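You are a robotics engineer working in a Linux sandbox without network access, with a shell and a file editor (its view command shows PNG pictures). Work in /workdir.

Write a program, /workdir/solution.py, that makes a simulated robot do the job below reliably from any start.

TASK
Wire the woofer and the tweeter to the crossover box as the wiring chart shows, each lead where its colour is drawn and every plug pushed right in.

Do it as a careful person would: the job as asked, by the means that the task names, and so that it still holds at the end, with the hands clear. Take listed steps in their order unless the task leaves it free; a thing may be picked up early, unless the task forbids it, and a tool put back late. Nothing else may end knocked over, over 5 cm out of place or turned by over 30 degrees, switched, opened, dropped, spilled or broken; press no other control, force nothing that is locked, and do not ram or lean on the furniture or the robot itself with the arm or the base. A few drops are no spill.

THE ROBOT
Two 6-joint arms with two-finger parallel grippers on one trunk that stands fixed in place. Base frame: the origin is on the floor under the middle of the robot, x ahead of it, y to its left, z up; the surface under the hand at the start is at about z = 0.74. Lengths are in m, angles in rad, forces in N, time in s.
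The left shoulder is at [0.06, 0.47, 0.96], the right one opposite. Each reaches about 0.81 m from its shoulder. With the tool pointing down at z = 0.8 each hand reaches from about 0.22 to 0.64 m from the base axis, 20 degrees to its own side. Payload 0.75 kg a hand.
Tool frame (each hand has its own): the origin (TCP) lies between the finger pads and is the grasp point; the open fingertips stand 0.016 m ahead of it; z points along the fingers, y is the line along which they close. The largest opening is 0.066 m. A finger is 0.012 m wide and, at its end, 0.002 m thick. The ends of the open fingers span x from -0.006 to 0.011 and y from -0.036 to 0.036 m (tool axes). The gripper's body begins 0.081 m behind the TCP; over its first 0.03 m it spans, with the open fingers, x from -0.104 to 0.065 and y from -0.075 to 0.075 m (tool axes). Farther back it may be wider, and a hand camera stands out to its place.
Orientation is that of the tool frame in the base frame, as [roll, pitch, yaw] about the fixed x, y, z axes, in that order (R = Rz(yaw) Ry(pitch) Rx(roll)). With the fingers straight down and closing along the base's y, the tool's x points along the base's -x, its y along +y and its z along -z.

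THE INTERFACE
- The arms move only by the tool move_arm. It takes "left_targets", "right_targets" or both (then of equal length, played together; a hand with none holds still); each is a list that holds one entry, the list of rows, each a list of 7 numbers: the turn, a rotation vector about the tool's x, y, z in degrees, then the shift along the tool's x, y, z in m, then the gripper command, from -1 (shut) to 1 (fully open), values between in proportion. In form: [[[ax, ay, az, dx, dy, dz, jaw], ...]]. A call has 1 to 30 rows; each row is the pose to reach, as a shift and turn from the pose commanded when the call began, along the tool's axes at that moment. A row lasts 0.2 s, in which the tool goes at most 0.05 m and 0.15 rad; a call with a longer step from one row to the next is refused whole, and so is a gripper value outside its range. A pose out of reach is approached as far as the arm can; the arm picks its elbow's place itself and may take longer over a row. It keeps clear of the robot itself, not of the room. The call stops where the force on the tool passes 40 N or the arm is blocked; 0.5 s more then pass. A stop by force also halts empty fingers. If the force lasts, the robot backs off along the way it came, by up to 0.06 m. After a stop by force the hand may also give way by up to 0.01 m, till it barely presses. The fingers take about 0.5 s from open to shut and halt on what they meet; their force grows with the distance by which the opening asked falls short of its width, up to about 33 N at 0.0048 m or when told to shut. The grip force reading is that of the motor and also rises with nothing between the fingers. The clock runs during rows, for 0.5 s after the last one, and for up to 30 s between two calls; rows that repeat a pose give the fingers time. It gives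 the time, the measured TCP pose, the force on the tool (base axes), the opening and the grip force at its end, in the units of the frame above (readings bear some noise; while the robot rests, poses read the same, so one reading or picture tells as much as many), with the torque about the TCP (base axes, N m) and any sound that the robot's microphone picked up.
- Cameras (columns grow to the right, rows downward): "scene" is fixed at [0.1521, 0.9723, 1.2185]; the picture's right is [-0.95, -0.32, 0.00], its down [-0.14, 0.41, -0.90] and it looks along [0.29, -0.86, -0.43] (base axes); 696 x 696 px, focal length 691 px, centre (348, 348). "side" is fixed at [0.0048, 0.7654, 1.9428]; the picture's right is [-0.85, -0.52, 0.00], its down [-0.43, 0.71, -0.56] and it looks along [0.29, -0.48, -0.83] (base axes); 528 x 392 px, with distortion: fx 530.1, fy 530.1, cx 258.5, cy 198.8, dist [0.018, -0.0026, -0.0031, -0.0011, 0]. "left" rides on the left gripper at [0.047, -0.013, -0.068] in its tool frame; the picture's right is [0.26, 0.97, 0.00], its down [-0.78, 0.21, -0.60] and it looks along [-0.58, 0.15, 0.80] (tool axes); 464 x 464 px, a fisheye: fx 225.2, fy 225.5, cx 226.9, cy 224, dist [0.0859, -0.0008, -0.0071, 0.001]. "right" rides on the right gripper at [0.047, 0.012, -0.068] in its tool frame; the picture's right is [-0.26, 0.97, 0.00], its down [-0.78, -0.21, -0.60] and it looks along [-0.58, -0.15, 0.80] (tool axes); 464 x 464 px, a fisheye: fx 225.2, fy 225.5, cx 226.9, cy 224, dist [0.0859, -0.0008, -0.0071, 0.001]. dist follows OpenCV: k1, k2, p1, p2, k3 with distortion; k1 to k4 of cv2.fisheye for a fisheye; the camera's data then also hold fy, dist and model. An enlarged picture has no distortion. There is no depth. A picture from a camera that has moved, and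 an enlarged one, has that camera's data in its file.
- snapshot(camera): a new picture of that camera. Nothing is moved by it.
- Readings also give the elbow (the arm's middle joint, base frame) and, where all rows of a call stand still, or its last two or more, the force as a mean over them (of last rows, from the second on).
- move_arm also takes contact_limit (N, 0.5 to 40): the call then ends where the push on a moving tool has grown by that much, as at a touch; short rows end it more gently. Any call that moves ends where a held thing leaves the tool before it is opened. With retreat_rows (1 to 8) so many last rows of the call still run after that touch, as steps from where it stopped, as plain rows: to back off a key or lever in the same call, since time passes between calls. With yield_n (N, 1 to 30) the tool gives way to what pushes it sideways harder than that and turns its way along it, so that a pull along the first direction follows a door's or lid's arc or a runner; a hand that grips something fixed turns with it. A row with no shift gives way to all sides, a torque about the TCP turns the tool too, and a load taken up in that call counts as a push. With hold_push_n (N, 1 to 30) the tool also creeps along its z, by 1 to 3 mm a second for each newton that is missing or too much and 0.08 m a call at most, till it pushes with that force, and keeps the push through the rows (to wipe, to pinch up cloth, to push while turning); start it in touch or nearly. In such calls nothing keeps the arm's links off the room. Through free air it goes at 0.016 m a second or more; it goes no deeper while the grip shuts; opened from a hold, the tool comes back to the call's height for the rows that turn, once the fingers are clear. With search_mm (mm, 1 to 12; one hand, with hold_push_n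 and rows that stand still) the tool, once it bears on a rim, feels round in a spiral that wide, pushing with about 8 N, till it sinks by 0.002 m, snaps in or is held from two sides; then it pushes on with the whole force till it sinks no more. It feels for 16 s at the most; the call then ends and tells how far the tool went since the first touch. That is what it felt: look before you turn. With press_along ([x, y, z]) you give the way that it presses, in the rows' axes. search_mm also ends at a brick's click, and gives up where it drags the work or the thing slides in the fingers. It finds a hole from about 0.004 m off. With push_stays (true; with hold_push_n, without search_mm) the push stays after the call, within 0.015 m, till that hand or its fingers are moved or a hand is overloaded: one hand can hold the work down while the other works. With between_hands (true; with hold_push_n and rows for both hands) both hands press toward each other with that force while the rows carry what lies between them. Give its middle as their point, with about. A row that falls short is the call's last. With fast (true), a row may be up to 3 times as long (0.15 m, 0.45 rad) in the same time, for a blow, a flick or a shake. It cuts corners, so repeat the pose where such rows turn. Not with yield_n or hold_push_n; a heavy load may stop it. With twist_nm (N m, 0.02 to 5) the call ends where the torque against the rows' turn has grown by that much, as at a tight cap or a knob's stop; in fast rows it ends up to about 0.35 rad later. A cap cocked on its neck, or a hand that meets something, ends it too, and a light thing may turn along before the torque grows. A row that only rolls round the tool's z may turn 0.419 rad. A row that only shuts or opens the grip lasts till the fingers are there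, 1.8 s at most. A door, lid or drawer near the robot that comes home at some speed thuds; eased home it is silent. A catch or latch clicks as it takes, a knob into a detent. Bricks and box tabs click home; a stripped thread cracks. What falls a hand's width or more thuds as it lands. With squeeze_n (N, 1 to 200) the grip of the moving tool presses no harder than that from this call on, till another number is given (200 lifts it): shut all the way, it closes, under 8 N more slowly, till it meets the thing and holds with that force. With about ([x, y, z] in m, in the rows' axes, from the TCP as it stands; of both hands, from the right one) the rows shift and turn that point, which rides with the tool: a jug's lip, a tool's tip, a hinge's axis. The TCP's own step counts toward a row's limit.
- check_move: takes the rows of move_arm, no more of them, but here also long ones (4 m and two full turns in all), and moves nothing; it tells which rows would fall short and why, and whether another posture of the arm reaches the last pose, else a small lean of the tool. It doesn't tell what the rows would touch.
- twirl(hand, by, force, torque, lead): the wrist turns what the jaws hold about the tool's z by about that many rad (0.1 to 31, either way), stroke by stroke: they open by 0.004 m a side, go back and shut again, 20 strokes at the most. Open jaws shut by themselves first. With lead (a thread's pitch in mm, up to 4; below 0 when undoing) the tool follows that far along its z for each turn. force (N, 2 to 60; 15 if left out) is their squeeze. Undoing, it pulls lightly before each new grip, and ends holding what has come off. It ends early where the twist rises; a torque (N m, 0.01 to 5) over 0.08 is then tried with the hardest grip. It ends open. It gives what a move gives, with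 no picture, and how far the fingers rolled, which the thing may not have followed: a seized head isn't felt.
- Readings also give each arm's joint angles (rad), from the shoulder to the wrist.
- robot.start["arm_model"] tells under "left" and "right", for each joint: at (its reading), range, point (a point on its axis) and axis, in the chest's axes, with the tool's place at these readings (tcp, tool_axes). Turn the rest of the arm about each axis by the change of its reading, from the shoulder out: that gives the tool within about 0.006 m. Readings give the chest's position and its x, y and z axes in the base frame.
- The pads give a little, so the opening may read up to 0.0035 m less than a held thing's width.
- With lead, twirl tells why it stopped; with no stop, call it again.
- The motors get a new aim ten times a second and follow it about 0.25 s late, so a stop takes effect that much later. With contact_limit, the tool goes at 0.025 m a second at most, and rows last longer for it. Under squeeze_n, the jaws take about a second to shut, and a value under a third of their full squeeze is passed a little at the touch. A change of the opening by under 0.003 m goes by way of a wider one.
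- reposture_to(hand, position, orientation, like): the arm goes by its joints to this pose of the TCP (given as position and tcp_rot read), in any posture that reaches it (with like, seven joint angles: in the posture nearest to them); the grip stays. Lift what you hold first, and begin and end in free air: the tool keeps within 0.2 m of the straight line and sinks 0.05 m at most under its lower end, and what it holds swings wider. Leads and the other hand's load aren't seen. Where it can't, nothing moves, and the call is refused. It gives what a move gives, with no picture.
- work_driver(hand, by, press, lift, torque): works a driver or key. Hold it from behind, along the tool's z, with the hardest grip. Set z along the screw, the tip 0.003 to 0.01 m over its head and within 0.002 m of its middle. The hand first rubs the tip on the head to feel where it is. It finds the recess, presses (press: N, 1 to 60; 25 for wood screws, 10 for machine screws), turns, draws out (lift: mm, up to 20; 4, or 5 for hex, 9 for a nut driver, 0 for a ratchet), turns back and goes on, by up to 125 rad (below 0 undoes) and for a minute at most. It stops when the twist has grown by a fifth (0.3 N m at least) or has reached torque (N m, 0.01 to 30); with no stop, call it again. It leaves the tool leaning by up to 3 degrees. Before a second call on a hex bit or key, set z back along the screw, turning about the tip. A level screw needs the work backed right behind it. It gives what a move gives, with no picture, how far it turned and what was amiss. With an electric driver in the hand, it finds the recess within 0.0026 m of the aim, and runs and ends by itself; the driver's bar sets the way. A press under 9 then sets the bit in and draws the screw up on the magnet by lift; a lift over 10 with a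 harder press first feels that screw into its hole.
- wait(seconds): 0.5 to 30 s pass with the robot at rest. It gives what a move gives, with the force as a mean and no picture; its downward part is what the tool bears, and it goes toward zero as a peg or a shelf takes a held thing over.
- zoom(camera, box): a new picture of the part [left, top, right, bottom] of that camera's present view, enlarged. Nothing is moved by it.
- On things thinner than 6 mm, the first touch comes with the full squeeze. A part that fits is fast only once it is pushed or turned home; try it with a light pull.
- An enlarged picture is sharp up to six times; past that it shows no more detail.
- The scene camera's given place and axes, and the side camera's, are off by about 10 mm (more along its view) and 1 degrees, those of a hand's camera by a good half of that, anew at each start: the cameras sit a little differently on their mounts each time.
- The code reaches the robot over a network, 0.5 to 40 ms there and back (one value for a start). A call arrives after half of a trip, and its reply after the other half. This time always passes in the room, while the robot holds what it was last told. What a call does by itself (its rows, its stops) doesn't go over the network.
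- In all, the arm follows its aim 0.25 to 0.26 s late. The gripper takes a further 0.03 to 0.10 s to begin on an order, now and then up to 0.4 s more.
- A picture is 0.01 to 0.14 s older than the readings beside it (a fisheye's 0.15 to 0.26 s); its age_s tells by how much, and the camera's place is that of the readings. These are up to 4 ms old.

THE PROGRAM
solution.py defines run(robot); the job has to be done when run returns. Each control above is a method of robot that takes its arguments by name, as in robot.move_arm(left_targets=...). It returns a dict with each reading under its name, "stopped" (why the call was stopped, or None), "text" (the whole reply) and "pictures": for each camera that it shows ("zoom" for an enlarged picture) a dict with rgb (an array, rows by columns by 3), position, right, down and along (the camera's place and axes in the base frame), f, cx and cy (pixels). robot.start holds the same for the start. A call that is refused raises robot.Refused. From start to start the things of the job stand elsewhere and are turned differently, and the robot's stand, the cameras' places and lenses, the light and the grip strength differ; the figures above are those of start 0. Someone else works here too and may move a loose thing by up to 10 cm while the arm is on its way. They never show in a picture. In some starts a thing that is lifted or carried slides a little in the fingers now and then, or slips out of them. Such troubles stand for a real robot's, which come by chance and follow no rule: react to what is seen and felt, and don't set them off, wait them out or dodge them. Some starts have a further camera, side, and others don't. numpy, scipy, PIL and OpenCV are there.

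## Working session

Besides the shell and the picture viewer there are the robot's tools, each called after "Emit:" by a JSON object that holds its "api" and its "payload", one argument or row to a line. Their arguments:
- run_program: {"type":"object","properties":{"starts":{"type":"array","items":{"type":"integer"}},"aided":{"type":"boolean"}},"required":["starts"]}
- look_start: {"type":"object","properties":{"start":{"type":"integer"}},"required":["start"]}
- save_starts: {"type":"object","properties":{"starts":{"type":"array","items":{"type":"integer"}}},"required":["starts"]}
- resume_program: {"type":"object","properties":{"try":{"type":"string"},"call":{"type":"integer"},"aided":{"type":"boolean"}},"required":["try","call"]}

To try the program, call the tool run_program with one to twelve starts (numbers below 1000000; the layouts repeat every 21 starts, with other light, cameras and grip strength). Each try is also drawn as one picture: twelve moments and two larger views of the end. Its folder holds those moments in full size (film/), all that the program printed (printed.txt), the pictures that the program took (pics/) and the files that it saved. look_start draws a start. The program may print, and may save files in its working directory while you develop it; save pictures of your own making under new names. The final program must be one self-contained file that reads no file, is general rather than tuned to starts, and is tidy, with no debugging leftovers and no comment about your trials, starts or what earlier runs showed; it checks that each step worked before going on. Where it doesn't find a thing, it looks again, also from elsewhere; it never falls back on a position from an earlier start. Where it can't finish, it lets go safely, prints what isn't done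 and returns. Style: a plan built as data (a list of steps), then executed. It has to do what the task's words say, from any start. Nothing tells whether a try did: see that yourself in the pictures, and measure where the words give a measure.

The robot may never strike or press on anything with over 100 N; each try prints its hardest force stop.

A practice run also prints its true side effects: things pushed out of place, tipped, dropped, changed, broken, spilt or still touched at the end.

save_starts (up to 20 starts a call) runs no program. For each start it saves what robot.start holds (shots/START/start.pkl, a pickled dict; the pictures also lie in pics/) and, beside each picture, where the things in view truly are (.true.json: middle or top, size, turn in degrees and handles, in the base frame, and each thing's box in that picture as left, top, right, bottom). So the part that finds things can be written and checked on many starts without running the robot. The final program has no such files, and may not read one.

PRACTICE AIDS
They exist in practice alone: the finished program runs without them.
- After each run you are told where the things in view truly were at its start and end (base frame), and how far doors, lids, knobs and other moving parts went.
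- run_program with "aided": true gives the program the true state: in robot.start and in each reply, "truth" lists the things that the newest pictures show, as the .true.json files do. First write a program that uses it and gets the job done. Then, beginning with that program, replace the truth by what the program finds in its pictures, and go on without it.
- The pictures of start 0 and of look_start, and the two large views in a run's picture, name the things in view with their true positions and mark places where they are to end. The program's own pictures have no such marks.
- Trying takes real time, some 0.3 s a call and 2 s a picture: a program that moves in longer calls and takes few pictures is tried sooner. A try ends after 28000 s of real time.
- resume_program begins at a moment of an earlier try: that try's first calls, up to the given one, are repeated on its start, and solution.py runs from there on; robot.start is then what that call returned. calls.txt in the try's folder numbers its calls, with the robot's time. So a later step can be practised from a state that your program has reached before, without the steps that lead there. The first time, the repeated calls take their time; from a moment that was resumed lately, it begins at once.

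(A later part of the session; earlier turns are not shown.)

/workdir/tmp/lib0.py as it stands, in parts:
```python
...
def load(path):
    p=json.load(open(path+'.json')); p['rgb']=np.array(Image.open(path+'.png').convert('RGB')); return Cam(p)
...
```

View /workdir/tmp/m.jpg

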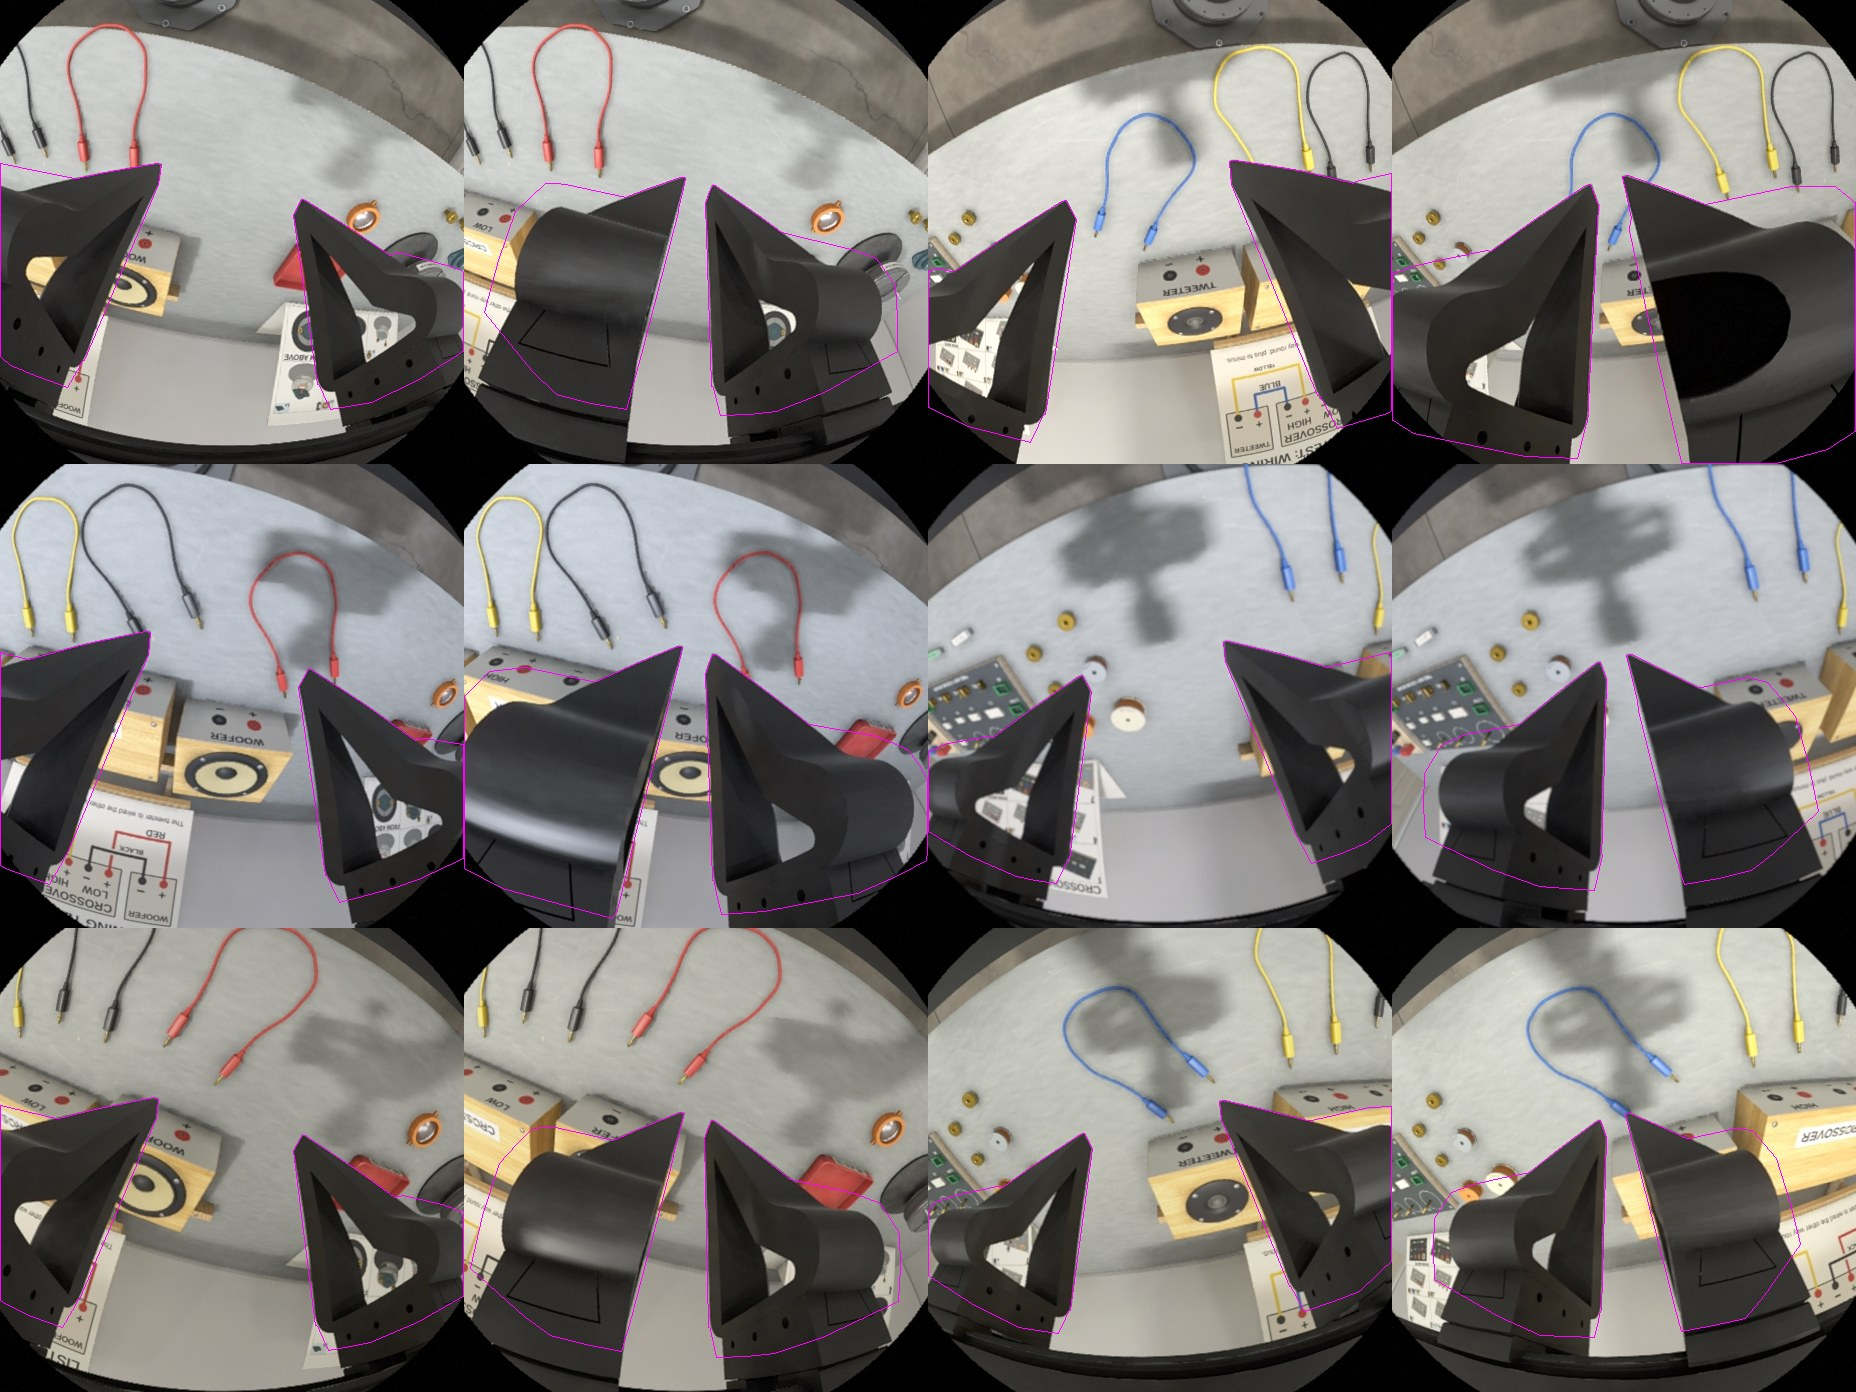

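```bash
cd /workdir; ls -la . dev tmp runs; cat dev/a_vision.py
```

```text
.:
total 36
drwxr-xr-x  8 agent agent 4096 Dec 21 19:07 .
drwxr-xr-x 22 root  root  4096 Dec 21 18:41 ..
drwxr-xr-x  2 agent agent 4096 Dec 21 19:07 dev
drwxr-xr-x  2 agent agent 4096 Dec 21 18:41 pics
drwxr-xr-x  7 agent agent 4096 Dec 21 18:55 runs
drwxr-xr-x 23 agent agent 4096 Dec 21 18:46 shots
-rw-r--r--  1 agent agent 2841 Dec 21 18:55 solution.py
drwxr-xr-x  3 agent agent 4096 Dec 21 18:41 start0
drwxr-xr-x  2 agent agent 4096 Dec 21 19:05 tmp

dev:
total 32
drwxr-xr-x 2 agent agent  4096 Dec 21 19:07 .
drwxr-xr-x 8 agent agent  4096 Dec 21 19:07 ..
-rw-r--r-- 1 agent agent 16159 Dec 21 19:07 a_vision.py
-rw-r--r-- 1 agent agent  1120 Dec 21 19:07 t1.py
-rw-r--r-- 1 agent agent  1856 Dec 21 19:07 tools.py

runs:
total 28
drwxr-xr-x 7 agent agent 4096 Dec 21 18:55 .
drwxr-xr-x 8 agent agent 4096 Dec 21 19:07 ..
drwxr-xr-x 4 agent agent 4096 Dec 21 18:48 003_start0
drwxr-xr-x 4 agent agent 4096 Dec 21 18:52 004_start0
drwxr-xr-x 4 agent agent 4096 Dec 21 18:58 005_start0
drwxr-xr-x 4 agent agent 4096 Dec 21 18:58 005_start5
drwxr-xr-x 4 agent agent 4096 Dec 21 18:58 005_start9

tmp:
total 83728
drwxr-xr-x 2 agent agent     4096 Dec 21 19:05 .
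drwxr-xr-x 8 agent agent     4096 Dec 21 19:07 ..
-rw-r--r-- 1 agent agent     3884 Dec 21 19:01 face0.py
-rw-r--r-- 1 agent agent      896 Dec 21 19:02 fing0.py
-rw-r--r-- 1 agent agent     5115 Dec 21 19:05 fing1.py
-rw-r--r-- 1 agent agent 70292880 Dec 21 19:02 fits.pkl
-rw-r--r-- 1 agent agent      737 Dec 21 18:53 g1.py
-rw-r--r-- 1 agent agent      558 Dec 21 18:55 g2.py
-rw-r--r-- 1 agent agent      636 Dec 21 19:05 g3.py
-rw-r--r-- 1 agent agent     1756 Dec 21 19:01 kin.py
-rw-r--r-- 1 agent agent     1249 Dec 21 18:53 lib0.py
-rw-r--r-- 1 agent agent   441929 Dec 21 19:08 m.jpg
-rw-r--r-- 1 agent agent   546342 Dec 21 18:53 m2.jpg
-rw-r--r-- 1 agent agent      666 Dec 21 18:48 mont.py
-rw-r--r-- 1 agent agent     3781 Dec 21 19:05 mounts.pkl
-rw-r--r-- 1 agent agent     1202 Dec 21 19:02 play.py
-rw-r--r-- 1 agent agent     1036 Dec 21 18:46 sheet.py
-rw-r--r-- 1 agent agent  4095495 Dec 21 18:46 sheet0.png
-rw-r--r-- 1 agent agent  4091182 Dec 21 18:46 sheet12.png
-rw-r--r-- 1 agent agent  2000655 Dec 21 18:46 sheet18.png
-rw-r--r-- 1 agent agent  4197313 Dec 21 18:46 sheet6.png
import cv2
import numpy as np
from scipy.optimize import least_squares
from scipy.spatial.transform import Rotation

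MM = 0.001
DEG = np.pi / 180
TABLE = 0.74

# ---------------------------------------------------------------- poses


def pose(shift=(0, 0, 0), turn=(0, 0, 0)):
    """A 4x4 pose from a shift and a rotation vector."""
    T = np.eye(4)
    T[:3, :3] = cv2.Rodrigues(np.array(turn, float))[0]
    T[:3, 3] = shift
    return T


def inv(T):
    return np.linalg.inv(T)


def apply(T, points):
    return np.asarray(points) @ T[:3, :3].T + T[:3, 3]


def turn_of(T):
    return Rotation.from_matrix(T[:3, :3]).as_rotvec()


def yaw_of(T):
    return np.arctan2(T[1, 0], T[0, 0])


def level(position, yaw):
    return pose(position, (0, 0, yaw))


def unit(v):
    return v / (np.linalg.norm(v, axis=-1, keepdims=True) + 1e-12)


def grid(*axes):
    return np.stack(np.meshgrid(*axes, indexing="ij"), -1).reshape(-1, len(axes))


def span(reach, step):
    n = int(round(reach / step))
    return np.arange(-n, n + 1) * step


# ---------------------------------------------------------------- pictures


class View:
    """One picture, its lens, and the camera's pose in the room."""

    def __init__(self, picture, place):
        self.rgb = picture["rgb"].astype(np.float32)
        self.place = place
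        self.focal = np.array([picture["f"], picture.get("fy", picture["f"])])
        self.centre = np.array([picture["cx"], picture["cy"]])
        self.fisheye = picture["dist"] if picture.get("model") == "fisheye" else None

    def pixels(self, points):
        """Pixels of points given in the camera's frame."""
        if self.fisheye is None:
            return points[..., :2] / np.maximum(points[..., 2:], 1e-4) * self.focal + self.centre
        radius = np.hypot(points[..., 0], points[..., 1]) + 1e-12
        angle = np.arctan2(radius, points[..., 2])
        bent = angle * np.polyval([*self.fisheye[::-1], 1], np.minimum(angle, 1.3) ** 2)
        return points[..., :2] * (bent / radius)[..., None] * self.focal + self.centre

    def project(self, points):
        return self.pixels(apply(inv(self.place), points))

    def ray(self, pixel):
        """The unit direction, in the room, in which a pixel looks."""
        flat = (np.asarray(pixel, float) - self.centre) / self.focal
        if self.fisheye is not None:
            bent = angle = np.linalg.norm(flat) + 1e-9
            for _ in range(8):
                angle = bent / np.polyval([*self.fisheye[::-1], 1], angle ** 2)
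            flat = flat * np.tan(min(angle, 1.5)) / bent
        return self.place[:3, :3] @ unit(np.r_[flat, 1])

    def channel(self, weights, blur=0.9):
        return cv2.GaussianBlur(self.rgb @ np.array(weights, np.float32), (0, 0), blur)


def sample(image, pixels):
    """Image values at an array of pixels; NaN outside the picture."""
    flat = (pixels - 0.5).astype(np.float32).reshape(-1, 2)
    rows = np.resize(flat, (-(-len(flat) // 1024), 1024, 2))
    values = cv2.remap(image, rows, None, cv2.INTER_LINEAR, borderValue=(np.nan,) * 4)
    return values.reshape(-1, *image.shape[2:])[:len(flat)].reshape(pixels.shape[:-1] + image.shape[2:])


def hull_mask(view, solids, margin=0):
    """The pixels covered by convex solids, each given by its corners in the room."""
    mask = np.zeros(view.rgb.shape[:2], np.uint8)
    for corners in solids:
        between = (corners[:, None] + corners[None]).reshape(-1, 3) / 2
        pixels = np.clip(view.project(between) - 0.5, -3000, 3000)
        cv2.fillConvexPoly(mask, cv2.convexHull(np.round(pixels).astype(np.int32)), 1)
    return cv2.dilate(mask, np.ones((2 * margin + 1,) * 2, np.uint8)).astype(np.float32)


def find_edges(image, pixels, normals, reach, contrast):
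    """Along each normal, the place of the steepest rise within reach, and whether there is one."""
    steps = np.arange(-reach - 1, reach + 1.01, 0.5)
    profile = sample(image, pixels[:, None] + steps[None, :, None] * normals[:, None])
    rise = np.nan_to_num(profile[:, 2:] - profile[:, :-2])
    favour = 1 - 0.4 * (steps[2:-2] / reach) ** 2
    best = np.argmax(rise[:, 1:-1] * favour, axis=1) + 1
    before, peak, after = (rise[np.arange(len(rise)), best + k] for k in (-1, 0, 1))
    nudge = np.clip(0.5 * (before - after) / np.minimum(before - 2 * peak + after, -1e-6), -1, 1)
    found = (peak > contrast) & (peak >= 0.97 * np.maximum(before, after))
    return pixels + (steps[best + 1] + 0.5 * nudge)[:, None] * normals, found


class Fit:
    """A model's pose, refined until its outline lies on the picture's edges.

    outline(T) yields (points, pixel normals, image) for the model at pose T; the image rises
    across the edge along the normals. The pose is start @ pose(x), with spread as the prior on x.
    """

    def __init__(self, view, outline, start, spread, reaches, hidden=None, first=None, contrast=3.0):
        spread = np.array(spread, float)
        x = np.zeros(6) if first is None else np.array(first, float)
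        to_camera = inv(view.place) @ start
        for reach in reaches:
            T = start @ pose(x[:3], x[3:])
            parts = []
            for points, normals, image in outline(T):
                pixels = view.project(apply(T, points))
                seen = np.isfinite(sample(image, pixels))
                if hidden is not None:
                    seen &= sample(hidden, pixels) < 0.5
                edges, found = find_edges(image, pixels, normals, reach, contrast)
                parts.append((points, normals, edges, seen, found & seen))
            points, normals, edges, seen, found = (np.concatenate(p) for p in zip(*parts))

            def misses(x):
                return np.sum((view.pixels(apply(to_camera @ pose(x[:3], x[3:]), points)) - edges) * normals, 1)

            for _ in range(4):
                miss = misses(x)
                slope = np.stack([(misses(x + step) - miss) / 1e-6 for step in np.eye(6) * 1e-6], 1)
                weight = found / (1 + (miss / (0.3 * reach)) ** 2) ** 2 / max(0.3 * reach, 0.8) ** 2
                knowledge = slope.T @ (slope * weight[:, None]) + np.diag(spread ** -2)
                x = x - np.linalg.solve(knowledge, slope.T @ (weight * miss) + x / spread ** 2)
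        self.pose = start @ pose(x[:3], x[3:])
        self.change = x
        self.points, self.seen = points, seen
        self.good = found & (np.abs(misses(x)) < 0.45 * reaches[-1])
        self.share = self.good.sum() / max(seen.sum(), 1)
        self.covariance = np.linalg.inv(knowledge)


def flat_normals(view, T, points, tangents, outward):
    """Pixel normals of model edges, pointing the way that outward does."""
    at = view.project(apply(T, points))
    along = view.project(apply(T, points + 1e-4 * tangents)) - at
    normals = unit(np.c_[along[:, 1], -along[:, 0]])
    away = view.project(apply(T, points + 1e-4 * outward)) - at
    return normals * np.sign(np.sum(normals * away, 1))[:, None]


# ---------------------------------------------------------------- the fingers

# One finger in the tool frame, y counted outward from its pad: three straight edges of its
# outline with the side on which they are free, and two convex solids that cover it.
FINGER_EDGES = MM * np.array([[[8.64, 0, 16.04], [-1.1, 0, 16.04]],
                              [[-1.1, 0, 16.04], [-17.37, 4.38, -30.7]],
                              [[13.15, 11.24, -5.7], [8.64, 2.15, 16.04]]])
FINGER_FREE = np.array([[0, -1, 0], [0, -1, 0], [0, 1, 1]])
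FINGER_SOLIDS = [MM * np.array([[8.64, 0, 16], [-1.1, 0, 16], [8.64, 2.2, 16], [-1.1, 2.2, 16], [-25.5, 6.6, -54],
                                [-25.5, 24, -54], [19.5, 4.8, -36], [19.5, 24, -36]]),
                 MM * np.array([[x, y, z] for x, z in ((19, -33), (27, -38), (31, -45), (31, -53), (24, -64),
                                                       (-22, -64), (-25, -52))
                                for y in (0.094 * (16 - z), 27)])]


def both_fingers(points, opening):
    right = points + [0, opening / 2, 0]
    return [right, right * [1, -1, 1]]


def finger_solids(tool, opening):
    return [apply(tool, s) for solid in FINGER_SOLIDS for s in both_fingers(solid, opening)]


def calibrate_mount(picture, nominal, opening):
    """The camera's true pose in the tool frame, from where the fingers show; None if they don't."""
    view = View(picture, np.eye(4))
    image = view.channel((0.34, 0.33, 0.33))
    ends = np.concatenate(both_fingers(FINGER_EDGES, opening))
    share = np.linspace(0.12, 0.88, 14)[None, :, None]
    on_tool = (ends[:, :1] * (1 - share) + ends[:, 1:] * share).reshape(-1, 3)
    points = apply(inv(nominal), on_tool)
    tangents = np.repeat(unit(ends[:, 1] - ends[:, 0]), 14, 0) @ nominal[:3, :3]
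    outward = np.repeat(np.r_[FINGER_FREE, FINGER_FREE * [1, -1, 1]], 14, 0) @ nominal[:3, :3]

    def outline(T):
        return [(points, flat_normals(view, T, points, tangents, outward), image)]

    shifts = grid(span(12 * MM, MM), span(12 * MM, MM), span(21 * MM, 1.5 * MM))
    pixels = view.pixels(points[None] + shifts[:, None])
    step = outline(np.eye(4))[0][1] * view.focal[0] / 110
    score = np.nansum(np.clip(sample(image, pixels + step) - sample(image, pixels - step), -50, 50), 1)
    fit = Fit(view, outline, np.eye(4), [6 * MM] * 3 + [0.5 * DEG] * 3, (6, 3, 2, 1.5),
              first=np.r_[shifts[np.argmax(score)], 0, 0, 0])
    return nominal @ inv(fit.pose) if fit.share > 0.7 else None


# ---------------------------------------------------------------- a pair of sockets

# The pair's frame lies on the panel midway between its sockets: x into the box, y left, z up.
SOCKET_HEIGHT = 0.039
SOCKET_SIDE = 26 * MM
DISC = 11 * MM


def pair_marks():
    """Points and outward normals on the two discs and on the + and - printed under them."""
    points, outward = [], []
    for side in (1, -1):
        for angle in np.linspace(0, 2 * np.pi, 48, endpoint=False):
            outward.append(np.array([0, np.cos(angle), np.sin(angle)]))
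            points.append([0, side * SOCKET_SIDE, 0] + DISC * outward[-1])
        middle = np.array([0, side * SOCKET_SIDE, -24 * MM])
        y, z = np.eye(3)[1:]
        for along, across in ((y, z), (z, y))[:2 if side > 0 else 1]:
            for s in (1, -1):
                for t in (-4.8, -3, 3, 4.8):
                    points.append(middle + MM * (t * along + 1.3 * s * across))
                    outward.append(s * across)
                for t in (-0.3, 0.3):
                    points.append(middle + MM * (6 * s * along + t * across))
                    outward.append(s * along)
    return np.array(points), np.array(outward)


MARKS, MARKS_OUT = pair_marks()
ON_RED_DISC = np.arange(len(MARKS)) < 48


def pair_scores(view, poses, hidden, gap=1.3 * MM):
    """How well each pose lays the pair's marks on dark-to-light edges, from 0 to 1."""
    in_camera = inv(view.place) @ poses

    def at(points):
        return view.pixels(points @ in_camera[:, :3, :3].transpose(0, 2, 1) + in_camera[:, None, :3, 3])

    rgb = cv2.GaussianBlur(view.rgb, (0, 0), 0.7) + 8
    inner, outer = sample(rgb, at(MARKS - gap * MARKS_OUT)), sample(rgb, at(MARKS + gap * MARKS_OUT))
    edge = np.clip(np.log(outer[..., 1] / inner[..., 1]) / 0.45, -1, 1)
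    red = np.log(inner[..., 0] / inner[..., 1] * outer[..., 1] / outer[..., 0]) > 0.35
    edge = np.where(red == ON_RED_DISC, edge, np.minimum(edge, 0))
    return np.nansum(edge * (sample(hidden, at(MARKS)) < 0.5), 1) / len(MARKS)


def fit_pair(view, guess, spread, hidden, first=None):
    image = view.channel((0, 1, 0))
    tangents = np.cross(MARKS_OUT, [1, 0, 0])
    scale = view.focal[0] / np.linalg.norm(guess[:3, 3] - view.place[:3, 3])

    def outline(T):
        return [(MARKS, flat_normals(view, T, MARKS, tangents, MARKS_OUT), image)]

    reaches = [max(r * MM * scale, 1.5) for r in (2.5, 1.5, 0.8, 0.4, 0.3)]
    return Fit(view, outline, guess, spread, reaches, hidden, first)


def find_pairs(view, hidden):
    """Every pair of sockets that the picture shows, as fits."""
    rgb = cv2.GaussianBlur(view.rgb, (0, 0), 0.7) + 8
    red = (rgb[..., 0] > 1.9 * rgb[..., 1]) & (rgb[..., 0] > 1.7 * rgb[..., 2]) & (hidden < 0.5)
    eye, fits = view.place[:3, 3], []
    for contour in cv2.findContours(red.astype(np.uint8), cv2.RETR_EXTERNAL, cv2.CHAIN_APPROX_NONE)[0]:
        if cv2.contourArea(contour) < 25:
            continue
        middle, sizes, _ = cv2.minAreaRect(contour)
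        ray = view.ray(np.add(middle, 0.5))
        width = np.linalg.norm(view.ray(np.add(middle, [0.5 + max(sizes) / 2, 0.5])) - ray) * 2
        if min(sizes) < 0.3 * max(sizes) or ray[0] < 0.2:
            continue
        poses = []
        for distance in 2 * DISC / width * np.exp(span(0.3, 0.04)):
            spot = eye + distance * ray
            if abs(spot[2] - TABLE - SOCKET_HEIGHT) < 0.02 + 0.1 * distance:
                poses += [level(spot, yaw) @ pose(turn=(roll, 0, 0)) @ pose((0, -SOCKET_SIDE, 0))
                          for yaw in span(30 * DEG, 7.5 * DEG) for roll in span(6 * DEG, 2 * DEG)]
        if not poses:
            continue
        scores = pair_scores(view, np.array(poses), hidden)
        if scores.max() > 0.4:
            fit = fit_pair(view, poses[np.argmax(scores)], [0.03] * 3 + [6 * DEG, 6 * DEG, 15 * DEG], hidden)
            if fit.good.sum() > 0.55 * len(MARKS):
                fits.append(fit)
    return fits


# ---------------------------------------------------------------- a plug

# The plug's frame lies in the front face of its barrel: x along the pin, z up.
PIN = 18 * MM
BARREL = 30 * MM
HALF_WIDTH = 6 * MM
GOLD = (-0.5, -0.5, 1)
# Channel weights in which each colour is darker than the table.
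COLOURS = {"red": (-1, 0.5, 0.5), "black": (0.34, 0.33, 0.33), "yellow": GOLD, "blue": (0.8, 0.2, -1)}


def ring(x, radius, squareness=2.0):
    angle = np.linspace(0, 2 * np.pi, 24, endpoint=False)
    c, s = np.cos(angle), np.sin(angle)
    r = radius / (np.abs(c) ** squareness + np.abs(s) ** squareness) ** (1 / squareness)
    return MM * np.c_[np.full(24, x), r * c, r * s]


PLUG_SOLIDS = [np.r_[ring(0, 5.3, 4), ring(-0.7, 6, 4), ring(-29.3, 6, 4), ring(-30, 5.3, 4)],
               np.r_[ring(-30, 3.8), ring(-40, 2.7)],
               np.r_[ring(0, 1.7), ring(16.5, 1.7), ring(18, 1.0)]]
CABLE_END = np.r_[ring(-36, 2.2), ring(-42, 3.5)]


def plug_outline(view, colour, solids=PLUG_SOLIDS):
    """The outline function of a plug: the rim of the union of its barrel, sleeve and pin."""
    images = [view.channel(COLOURS[colour])] * 2 + [view.channel(GOLD)]

    def outline(T):
        corners = [view.project(apply(T, solid)).astype(np.float32) for solid in [*solids, CABLE_END]]
        rims = [cv2.convexHull(c, returnPoints=False)[:, 0] for c in corners]
        parts = []
        for k, (solid, image) in enumerate(zip(solids, images)):
            loop = np.r_[rims[k], rims[k][0]]
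            way = np.r_[0, np.cumsum(np.linalg.norm(np.diff(corners[k][loop], axis=0), axis=1))]
            marks = np.linspace(0, way[-1], (90, 36, 44)[k], endpoint=False) + 1e-3
            side = np.searchsorted(way, marks) - 1
            share = ((marks - way[side]) / np.diff(way)[side])[:, None]
            points = solid[loop[side]] * (1 - share) + solid[loop[side + 1]] * share
            along = corners[k][loop[side + 1]] - corners[k][loop[side]]
            normals = unit(np.c_[along[:, 1], -along[:, 0]])
            pixels = view.project(apply(T, points))
            free = [all(cv2.pointPolygonTest(corners[j][rims[j]], tuple(p), True) < -1.5
                        for j in range(len(corners)) if j != k) for p in pixels]
            parts.append((points[free], normals[free], image))
        return parts

    return outline


def fit_plug(view, colour, guess, spread, hidden, reach=3 * MM, solids=PLUG_SOLIDS):
    scale = view.focal[0] / np.linalg.norm(guess[:3, 3] - view.place[:3, 3])
    reaches = [max(r * scale, 1.5) for r in (reach, 1.5 * MM, 0.8 * MM, 0.45 * MM, 0.35 * MM)]
    return Fit(view, plug_outline(view, colour, solids), guess, spread, reaches, hidden, contrast=1.5)
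```

```bash
cd /workdir; cat dev/tools.py; cat dev/t1.py; cat tmp/kin.py; cat solution.py
```

```text
import sys, pickle, json, glob, os
sys.path.insert(0,'/workdir/dev')
from PIL import Image
import numpy as np, cv2
np.set_printoptions(linewidth=200,suppress=True,precision=2)
def loadpic(path):
    p=json.load(open(path+'.json')); p['rgb']=np.array(Image.open(path+'.png').convert('RGB')); return p
def given(p):
    T=np.eye(4); u,_,v=np.linalg.svd(np.array([p['right'],p['down'],p['along']],float).T); T[:3,:3]=u@v; T[:3,3]=p['position']; return T
def montage(ims,cols,size=464,out='/workdir/tmp/m.jpg'):
    o=[]
    for im in ims:
        im=np.clip(im,0,255).astype(np.uint8)
        if im.ndim==2: im=np.dstack([im]*3)
        h,w=im.shape[:2]; k=size/max(h,w)
        im=cv2.resize(im,(int(w*k),int(h*k)),interpolation=cv2.INTER_AREA if k<1 else cv2.INTER_CUBIC)
        c=np.zeros((size,size,3),np.uint8); c[:im.shape[0],:im.shape[1]]=im; o.append(c)
    while len(o)%cols: o.append(np.zeros_like(o[0]))
    Image.fromarray(np.vstack([np.hstack(o[i:i+cols]) for i in range(0,len(o),cols)])).save(out,quality=88)
def draw(view,fits=(),hidden=None,text='',gamma=0.8,k=1):
    im=(255*(view.rgb/255)**gamma).astype(np.uint8).copy()
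    if k!=1: im=cv2.resize(im,None,fx=k,fy=k,interpolation=cv2.INTER_CUBIC)
    if hidden is not None:
        cv2.drawContours(im,[(c*k).astype(np.int32) for c in cv2.findContours((hidden>.5).astype(np.uint8),cv2.RETR_LIST,cv2.CHAIN_APPROX_NONE)[0]],-1,(255,0,255),1)
    for f in fits:
        q=view.project(f.points@f.pose[:3,:3].T+f.pose[:3,3])*k
        for p,g,s in zip(q,f.good,f.seen):
            if np.all(np.abs(p)<5000): cv2.circle(im,(int((p[0]-.5)*16),int((p[1]-.5)*16)),14,(0,255,0) if g else (255,128,0) if s else (0,200,255),-1,cv2.LINE_AA,4)
    for i,t in enumerate(text.split('\n')): cv2.putText(im,t,(3,13+14*i),0,0.42,(0,0,0),3); cv2.putText(im,t,(3,13+14*i),0,0.42,(255,255,0),1)
    return im
from tools import *
from a_vision import *
import time
NOM={h:pose((.0474,sy*.0125,-.0675),Rotation.from_euler('xyz',[-36.6,0,yw],degrees=True).as_rotvec()) for h,sy,yw in(('left',-1,75.2),('right',1,104.8))}
g,X=pickle.load(open('../tmp/mounts.pkl','rb'))
ims=[]
for i in range(21):
    st=pickle.load(open(f'../shots/{i}/start.pkl','rb'))
    for h in NOM:
        t=time.time();M=calibrate_mount(st['pictures'][h],NOM[h],st[h+'_grip_width'])
        if M is None: print(i,h,'none'); continue
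        d=(M[:3,3]-NOM[h][:3,3]-X[(i,h)][:3])*1000+[2.84,0,.7]
        if abs(d).max()>.5: print(i,h,d,time.time()-t)
for i in(9,0,5):
    L=pickle.load(open(f'../runs/005_start{i}/log.pkl','rb')); P=[e for e in L if e['kind']=='pic']
    for h,k in(('left',-16),('right',-8)):
        w=P[k]['r'][h+'_grip_width']; M=calibrate_mount(P[k]['pic'],NOM[h],w); M2=calibrate_mount(P[k+1]['pic'],NOM[h],w); print(M[:3,3]*1000,M2[:3,3]*1000,turn_of(inv(M)@M2)/DEG)
        for e in(P[k],P[k+6]):
            v=View(e['pic'],M); ims.append(draw(v,hidden=hull_mask(v,finger_solids(np.eye(4),e['r'][h+'_grip_width']))))
montage(ims,4)
import sys; sys.path.insert(0,'tmp')
from lib0 import *
J6=[0,1,3,4,5,6]
def pose(r,h):
    T=np.eye(4); T[:3,3]=r[h+'_position']; T[:3,:3]=Rot.from_euler('xyz',r[h+'_tcp_rot']).as_matrix(); return T
class Kin:
    def __init__(s,start,h):
        m=start['arm_model'][h]; o=np.array(start['chest position'])
        s.at=np.array(m['at'])[J6]; s.pt=np.array(m['point'])[J6]+o; s.ax=np.array(m['axis'])[J6]; s.ax/=np.linalg.norm(s.ax,axis=1)[:,None]
        s.T0=np.eye(4); s.T0[:3,3]=m['tcp']+o; s.T0[:3,:3]=ortho(np.array(m['tool_axes']).T)
    def fk(s,q,jac=False):
        T=np.eye(4); A=[];P=[]
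        for a,p,d in zip(s.ax,s.pt,q-s.at):
            A.append(T[:3,:3]@a); P.append(T[:3,:3]@p+T[:3,3])
            M=np.eye(4); M[:3,:3]=cv2.Rodrigues(a*d)[0]; M[:3,3]=p-M[:3,:3]@p; T=T@M
        T=T@s.T0
        if jac: A=np.array(A); return T,np.vstack([np.cross(A,T[:3,3]-np.array(P)).T,A.T])
        return T
    def ik(s,T,q):
        q=q.copy()
        for _ in range(20):
            F,J=s.fk(q,True); e=np.r_[T[:3,3]-F[:3,3],Rot.from_matrix(T[:3,:3]@F[:3,:3].T).as_rotvec()]
            q+=np.linalg.solve(J.T@J+1e-6*np.eye(6),J.T@e)
        return q
if __name__=='__main__':
  np.set_printoptions(linewidth=200,suppress=True,precision=1)
  for st in sys.argv[1:]:
    L=pickle.load(open(f'runs/{st}/log.pkl','rb')); K={h:Kin(L[0]['r'],h) for h in('left','right')}
    qp={h:K[h].at for h in K}
    for e in L[1:62+6]:
        if e['kind']!='move': continue
        h=e['h']; k=K[h]; q=np.array(e['r'][h+'_joint angles'])[J6]; T=pose(e['r'],h); F=k.fk(q)
        qc=k.ik(e['cmd'],q)
        print(h[0],'fkerr',(T[:3,3]-F[:3,3])*1000,'lag',(qc-q)*1000,'dq',(q-qp[h])*1000,'err',(T[:3,3]-e['cmd'][:3,3])*1000, e['r'][h+'_wrist_force']); qp[h]=q
import numpy as np, time, pickle
from scipy.spatial.transform import Rotation as Rot
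def pose(r,h):
    T=np.eye(4); T[:3,3]=r[h+'_position']; T[:3,:3]=Rot.from_euler('xyz',r[h+'_tcp_rot']).as_matrix(); return T
def down(p,yaw=0,pitch=0,lean=0):
    T=np.eye(4); T[:3,3]=p
    T[:3,:3]=Rot.from_euler('yxz',[-pitch,lean,yaw],degrees=True).as_matrix()@np.diag([-1.,1,-1]); return T
LOG=[]
class A:
    def __init__(s,robot): s.robot=robot; s.r=robot.start; s.cmd={h:pose(s.r,h) for h in('left','right')}
    def go(s,h,T,jaw=1,step=0.03,tag='',hold=0,**kw):
        D=np.linalg.inv(s.cmd[h])@T; d=D[:3,3]; w=Rot.from_matrix(D[:3,:3]).as_rotvec()
        n=int(max(1,np.ceil(np.linalg.norm(d)/step),np.ceil(np.linalg.norm(w)/0.12)))
        rows=[[*map(float,np.degrees(w)*k/n),*map(float,d*k/n),jaw] for k in range(1,n+1)]
        rows+=rows[-1:]*hold
        s.r=s.robot.move_arm(**{h+'_targets':[rows]},**kw); s.cmd[h]=T.copy()
        if s.r['stopped']: print(s.r['stopped'])
        LOG.append(dict(kind='move',h=h,cmd=T.copy(),r={k:v for k,v in s.r.items() if k not in('pictures','truth')},tag=tag))
        return s.r
    def shot(s,cam,box=None,tag=''):
        r=s.robot.snapshot(camera=cam) if box is None else s.robot.zoom(camera=cam,box=box)
        p=list(r['pictures'].values())[0]
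        LOG.append(dict(kind='pic',cam=cam,pic=p,truth=r.get('truth'),r={k:v for k,v in s.r.items() if k not in('pictures','truth')},tag=tag))
        return p
def run(robot):
    a=A(robot); rng=np.random.default_rng(1)
    LOG.append(dict(kind='start',r={k:v for k,v in robot.start.items() if k!='pictures'}))
    th={t['name']:t for t in robot.snapshot(camera='scene')['truth']+robot.start['truth']}
    a.go('right',down([0.3,-0.3,0.95],0,20))
    a.go('left',down([0.3,0.3,0.95],0,20))
    for h,sg,name,dy in(('left',1,'woofer test box',0),('left',1,'crossover box',0.065),('right',-1,'crossover box',-0.065),('right',-1,'tweeter test box',0)):
        c=np.array(th[name]['centre'])+[-0.075,dy,0]
        lean=-sg*15 if name[0]=='c' else 0
        base=down([c[0]-0.07,c[1],0.80],0,17,lean)
        a.go(h,down([c[0]-0.12,c[1],0.88],0,17,lean))
        a.go(h,base)
        a.shot(h,[100,130,360,390])
        for k in range(24):
            T=base.copy(); s=[0.012,0.004][k//12]
            T[:3,3]+=rng.uniform(-s,s,3); T[:3,:3]=Rot.from_rotvec(rng.uniform(-s,s,3)*4).as_matrix()@T[:3,:3]
            a.go(h,T)
            if k%3==2: a.shot(h,[100,130,360,390])
        a.go(h,T,hold=5)
        a.go(h,down([c[0]-0.15,c[1],0.9],0,30,0)); a.shot(h)
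        a.go(h,down([0.3,sg*0.3,0.95],0,20));a.shot(h)
    for h in('left','right'):
        for jaw in(1,0.3,-0.2,-0.64):
            a.go(h,down([0.35,0.3 if h=='left' else -0.3,0.95],0,0),jaw=jaw,hold=3); a.shot(h);  a.shot(h,[120,130,330,340])
    pickle.dump(LOG,open('log.pkl','wb'))
```

View /workdir/start0/pics/000_scene.png

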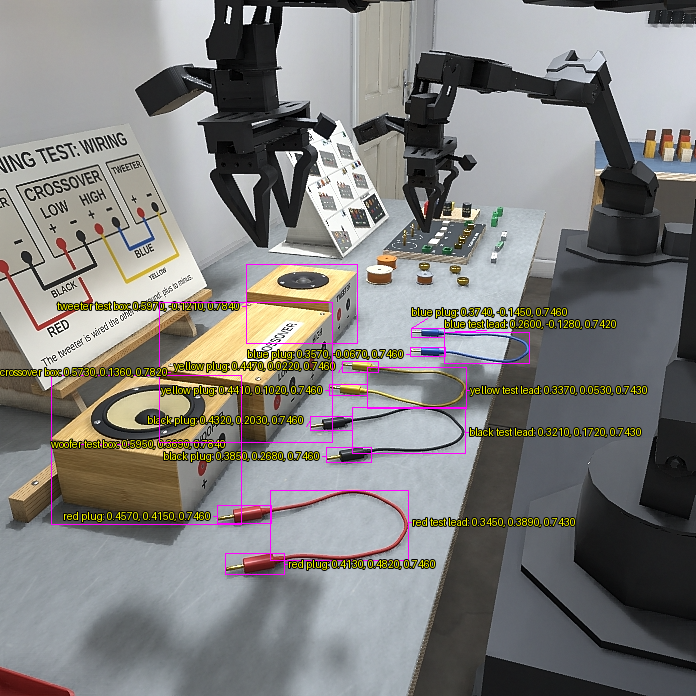

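```bash
cd /workdir; ls runs/004_start0/pics | head -80; cat runs/004_start0/calls.txt | head -70; python3 -c "
import pickle
L=pickle.load(open('runs/004_start0/log.pkl','rb'))
for e in L: print(e['kind'],e.get('cam'),e.get('tag'), list(e.keys()))
" | head -70
```

```text
000_left.json
000_left.png
000_right.json
000_right.png
000_scene.json
000_scene.png
000_side.json
000_side.png
005_left.json
005_left.png
006_zoom.json
006_zoom.png
009_left.json
009_left.png
010_zoom.json
010_zoom.png
015_right.json
015_right.png
016_zoom.json
016_zoom.png
017_scene.json
017_scene.png
021_left.json
021_left.png
027_zoom.json
027_zoom.png
028_zoom.json
028_zoom.png
031_zoom.json
031_zoom.png
035_left.json
035_left.png
036_zoom.json
036_zoom.png
037_zoom.json
037_zoom.png
042_scene.json
042_scene.png
046_left.json
046_left.png
052_zoom.json
052_zoom.png
053_zoom.json
053_zoom.png
056_zoom.json
056_zoom.png
060_left.json
060_left.png
061_zoom.json
061_zoom.png
062_zoom.json
062_zoom.png
067_scene.json
067_scene.png
071_left.json
071_left.png
077_zoom.json
077_zoom.png
078_zoom.json
078_zoom.png
081_zoom.json
081_zoom.png
084_left.json
084_left.png
085_zoom.json
085_zoom.png
086_zoom.json
086_zoom.png
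1 2.6 s move_arm
2 5.0 s move_arm
3 5.7 s move_arm
4 5.7 s snapshot
5 5.7 s zoom
6 7.9 s move_arm
7 8.6 s move_arm
8 8.6 s snapshot
9 8.6 s zoom
10 11.2 s move_arm
11 13.3 s move_arm
12 14.0 s move_arm
13 14.0 s snapshot
14 14.0 s zoom
15 14.0 s snapshot
16 15.8 s move_arm
17 16.5 s move_arm
18 17.2 s move_arm
19 17.2 s snapshot
20 18.0 s move_arm
21 18.7 s move_arm
22 19.4 s move_arm
23 20.3 s move_arm
24 20.4 s zoom
25 20.4 s zoom
26 21.2 s move_arm
27 22.5 s move_arm
28 22.5 s zoom
29 24.0 s move_arm
30 24.7 s move_arm
31 24.7 s snapshot
32 24.8 s zoom
33 24.8 s zoom
34 26.3 s move_arm
35 27.2 s move_arm
36 28.5 s move_arm
37 29.4 s move_arm
38 29.4 s snapshot
39 30.6 s move_arm
40 31.3 s move_arm
41 32.0 s move_arm
42 32.0 s snapshot
43 32.9 s move_arm
44 33.9 s move_arm
45 34.6 s move_arm
46 35.8 s move_arm
47 35.8 s zoom
48 35.8 s zoom
49 36.7 s move_arm
50 37.4 s move_arm
51 37.5 s zoom
52 39.0 s move_arm
53 39.7 s move_arm
54 39.7 s snapshot
55 39.7 s zoom
56 39.8 s zoom
57 41.3 s move_arm
58 42.1 s move_arm
59 43.4 s move_arm
60 44.3 s move_arm
61 44.3 s snapshot
62 45.4 s move_arm
63 46.1 s move_arm
64 46.9 s move_arm
65 46.9 s snapshot
66 47.6 s move_arm
67 48.3 s move_arm
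68 49.0 s move_arm
69 49.8 s move_arm
70 49.8 s zoomTraceback (most recent call last):
  File "<string>", line 4, in <module>
    for e in L: print(e['kind'],e.get('cam'),e.get('tag'), list(e.keys()))
                      ~^^^^^^^^
KeyError: 'kind'
```

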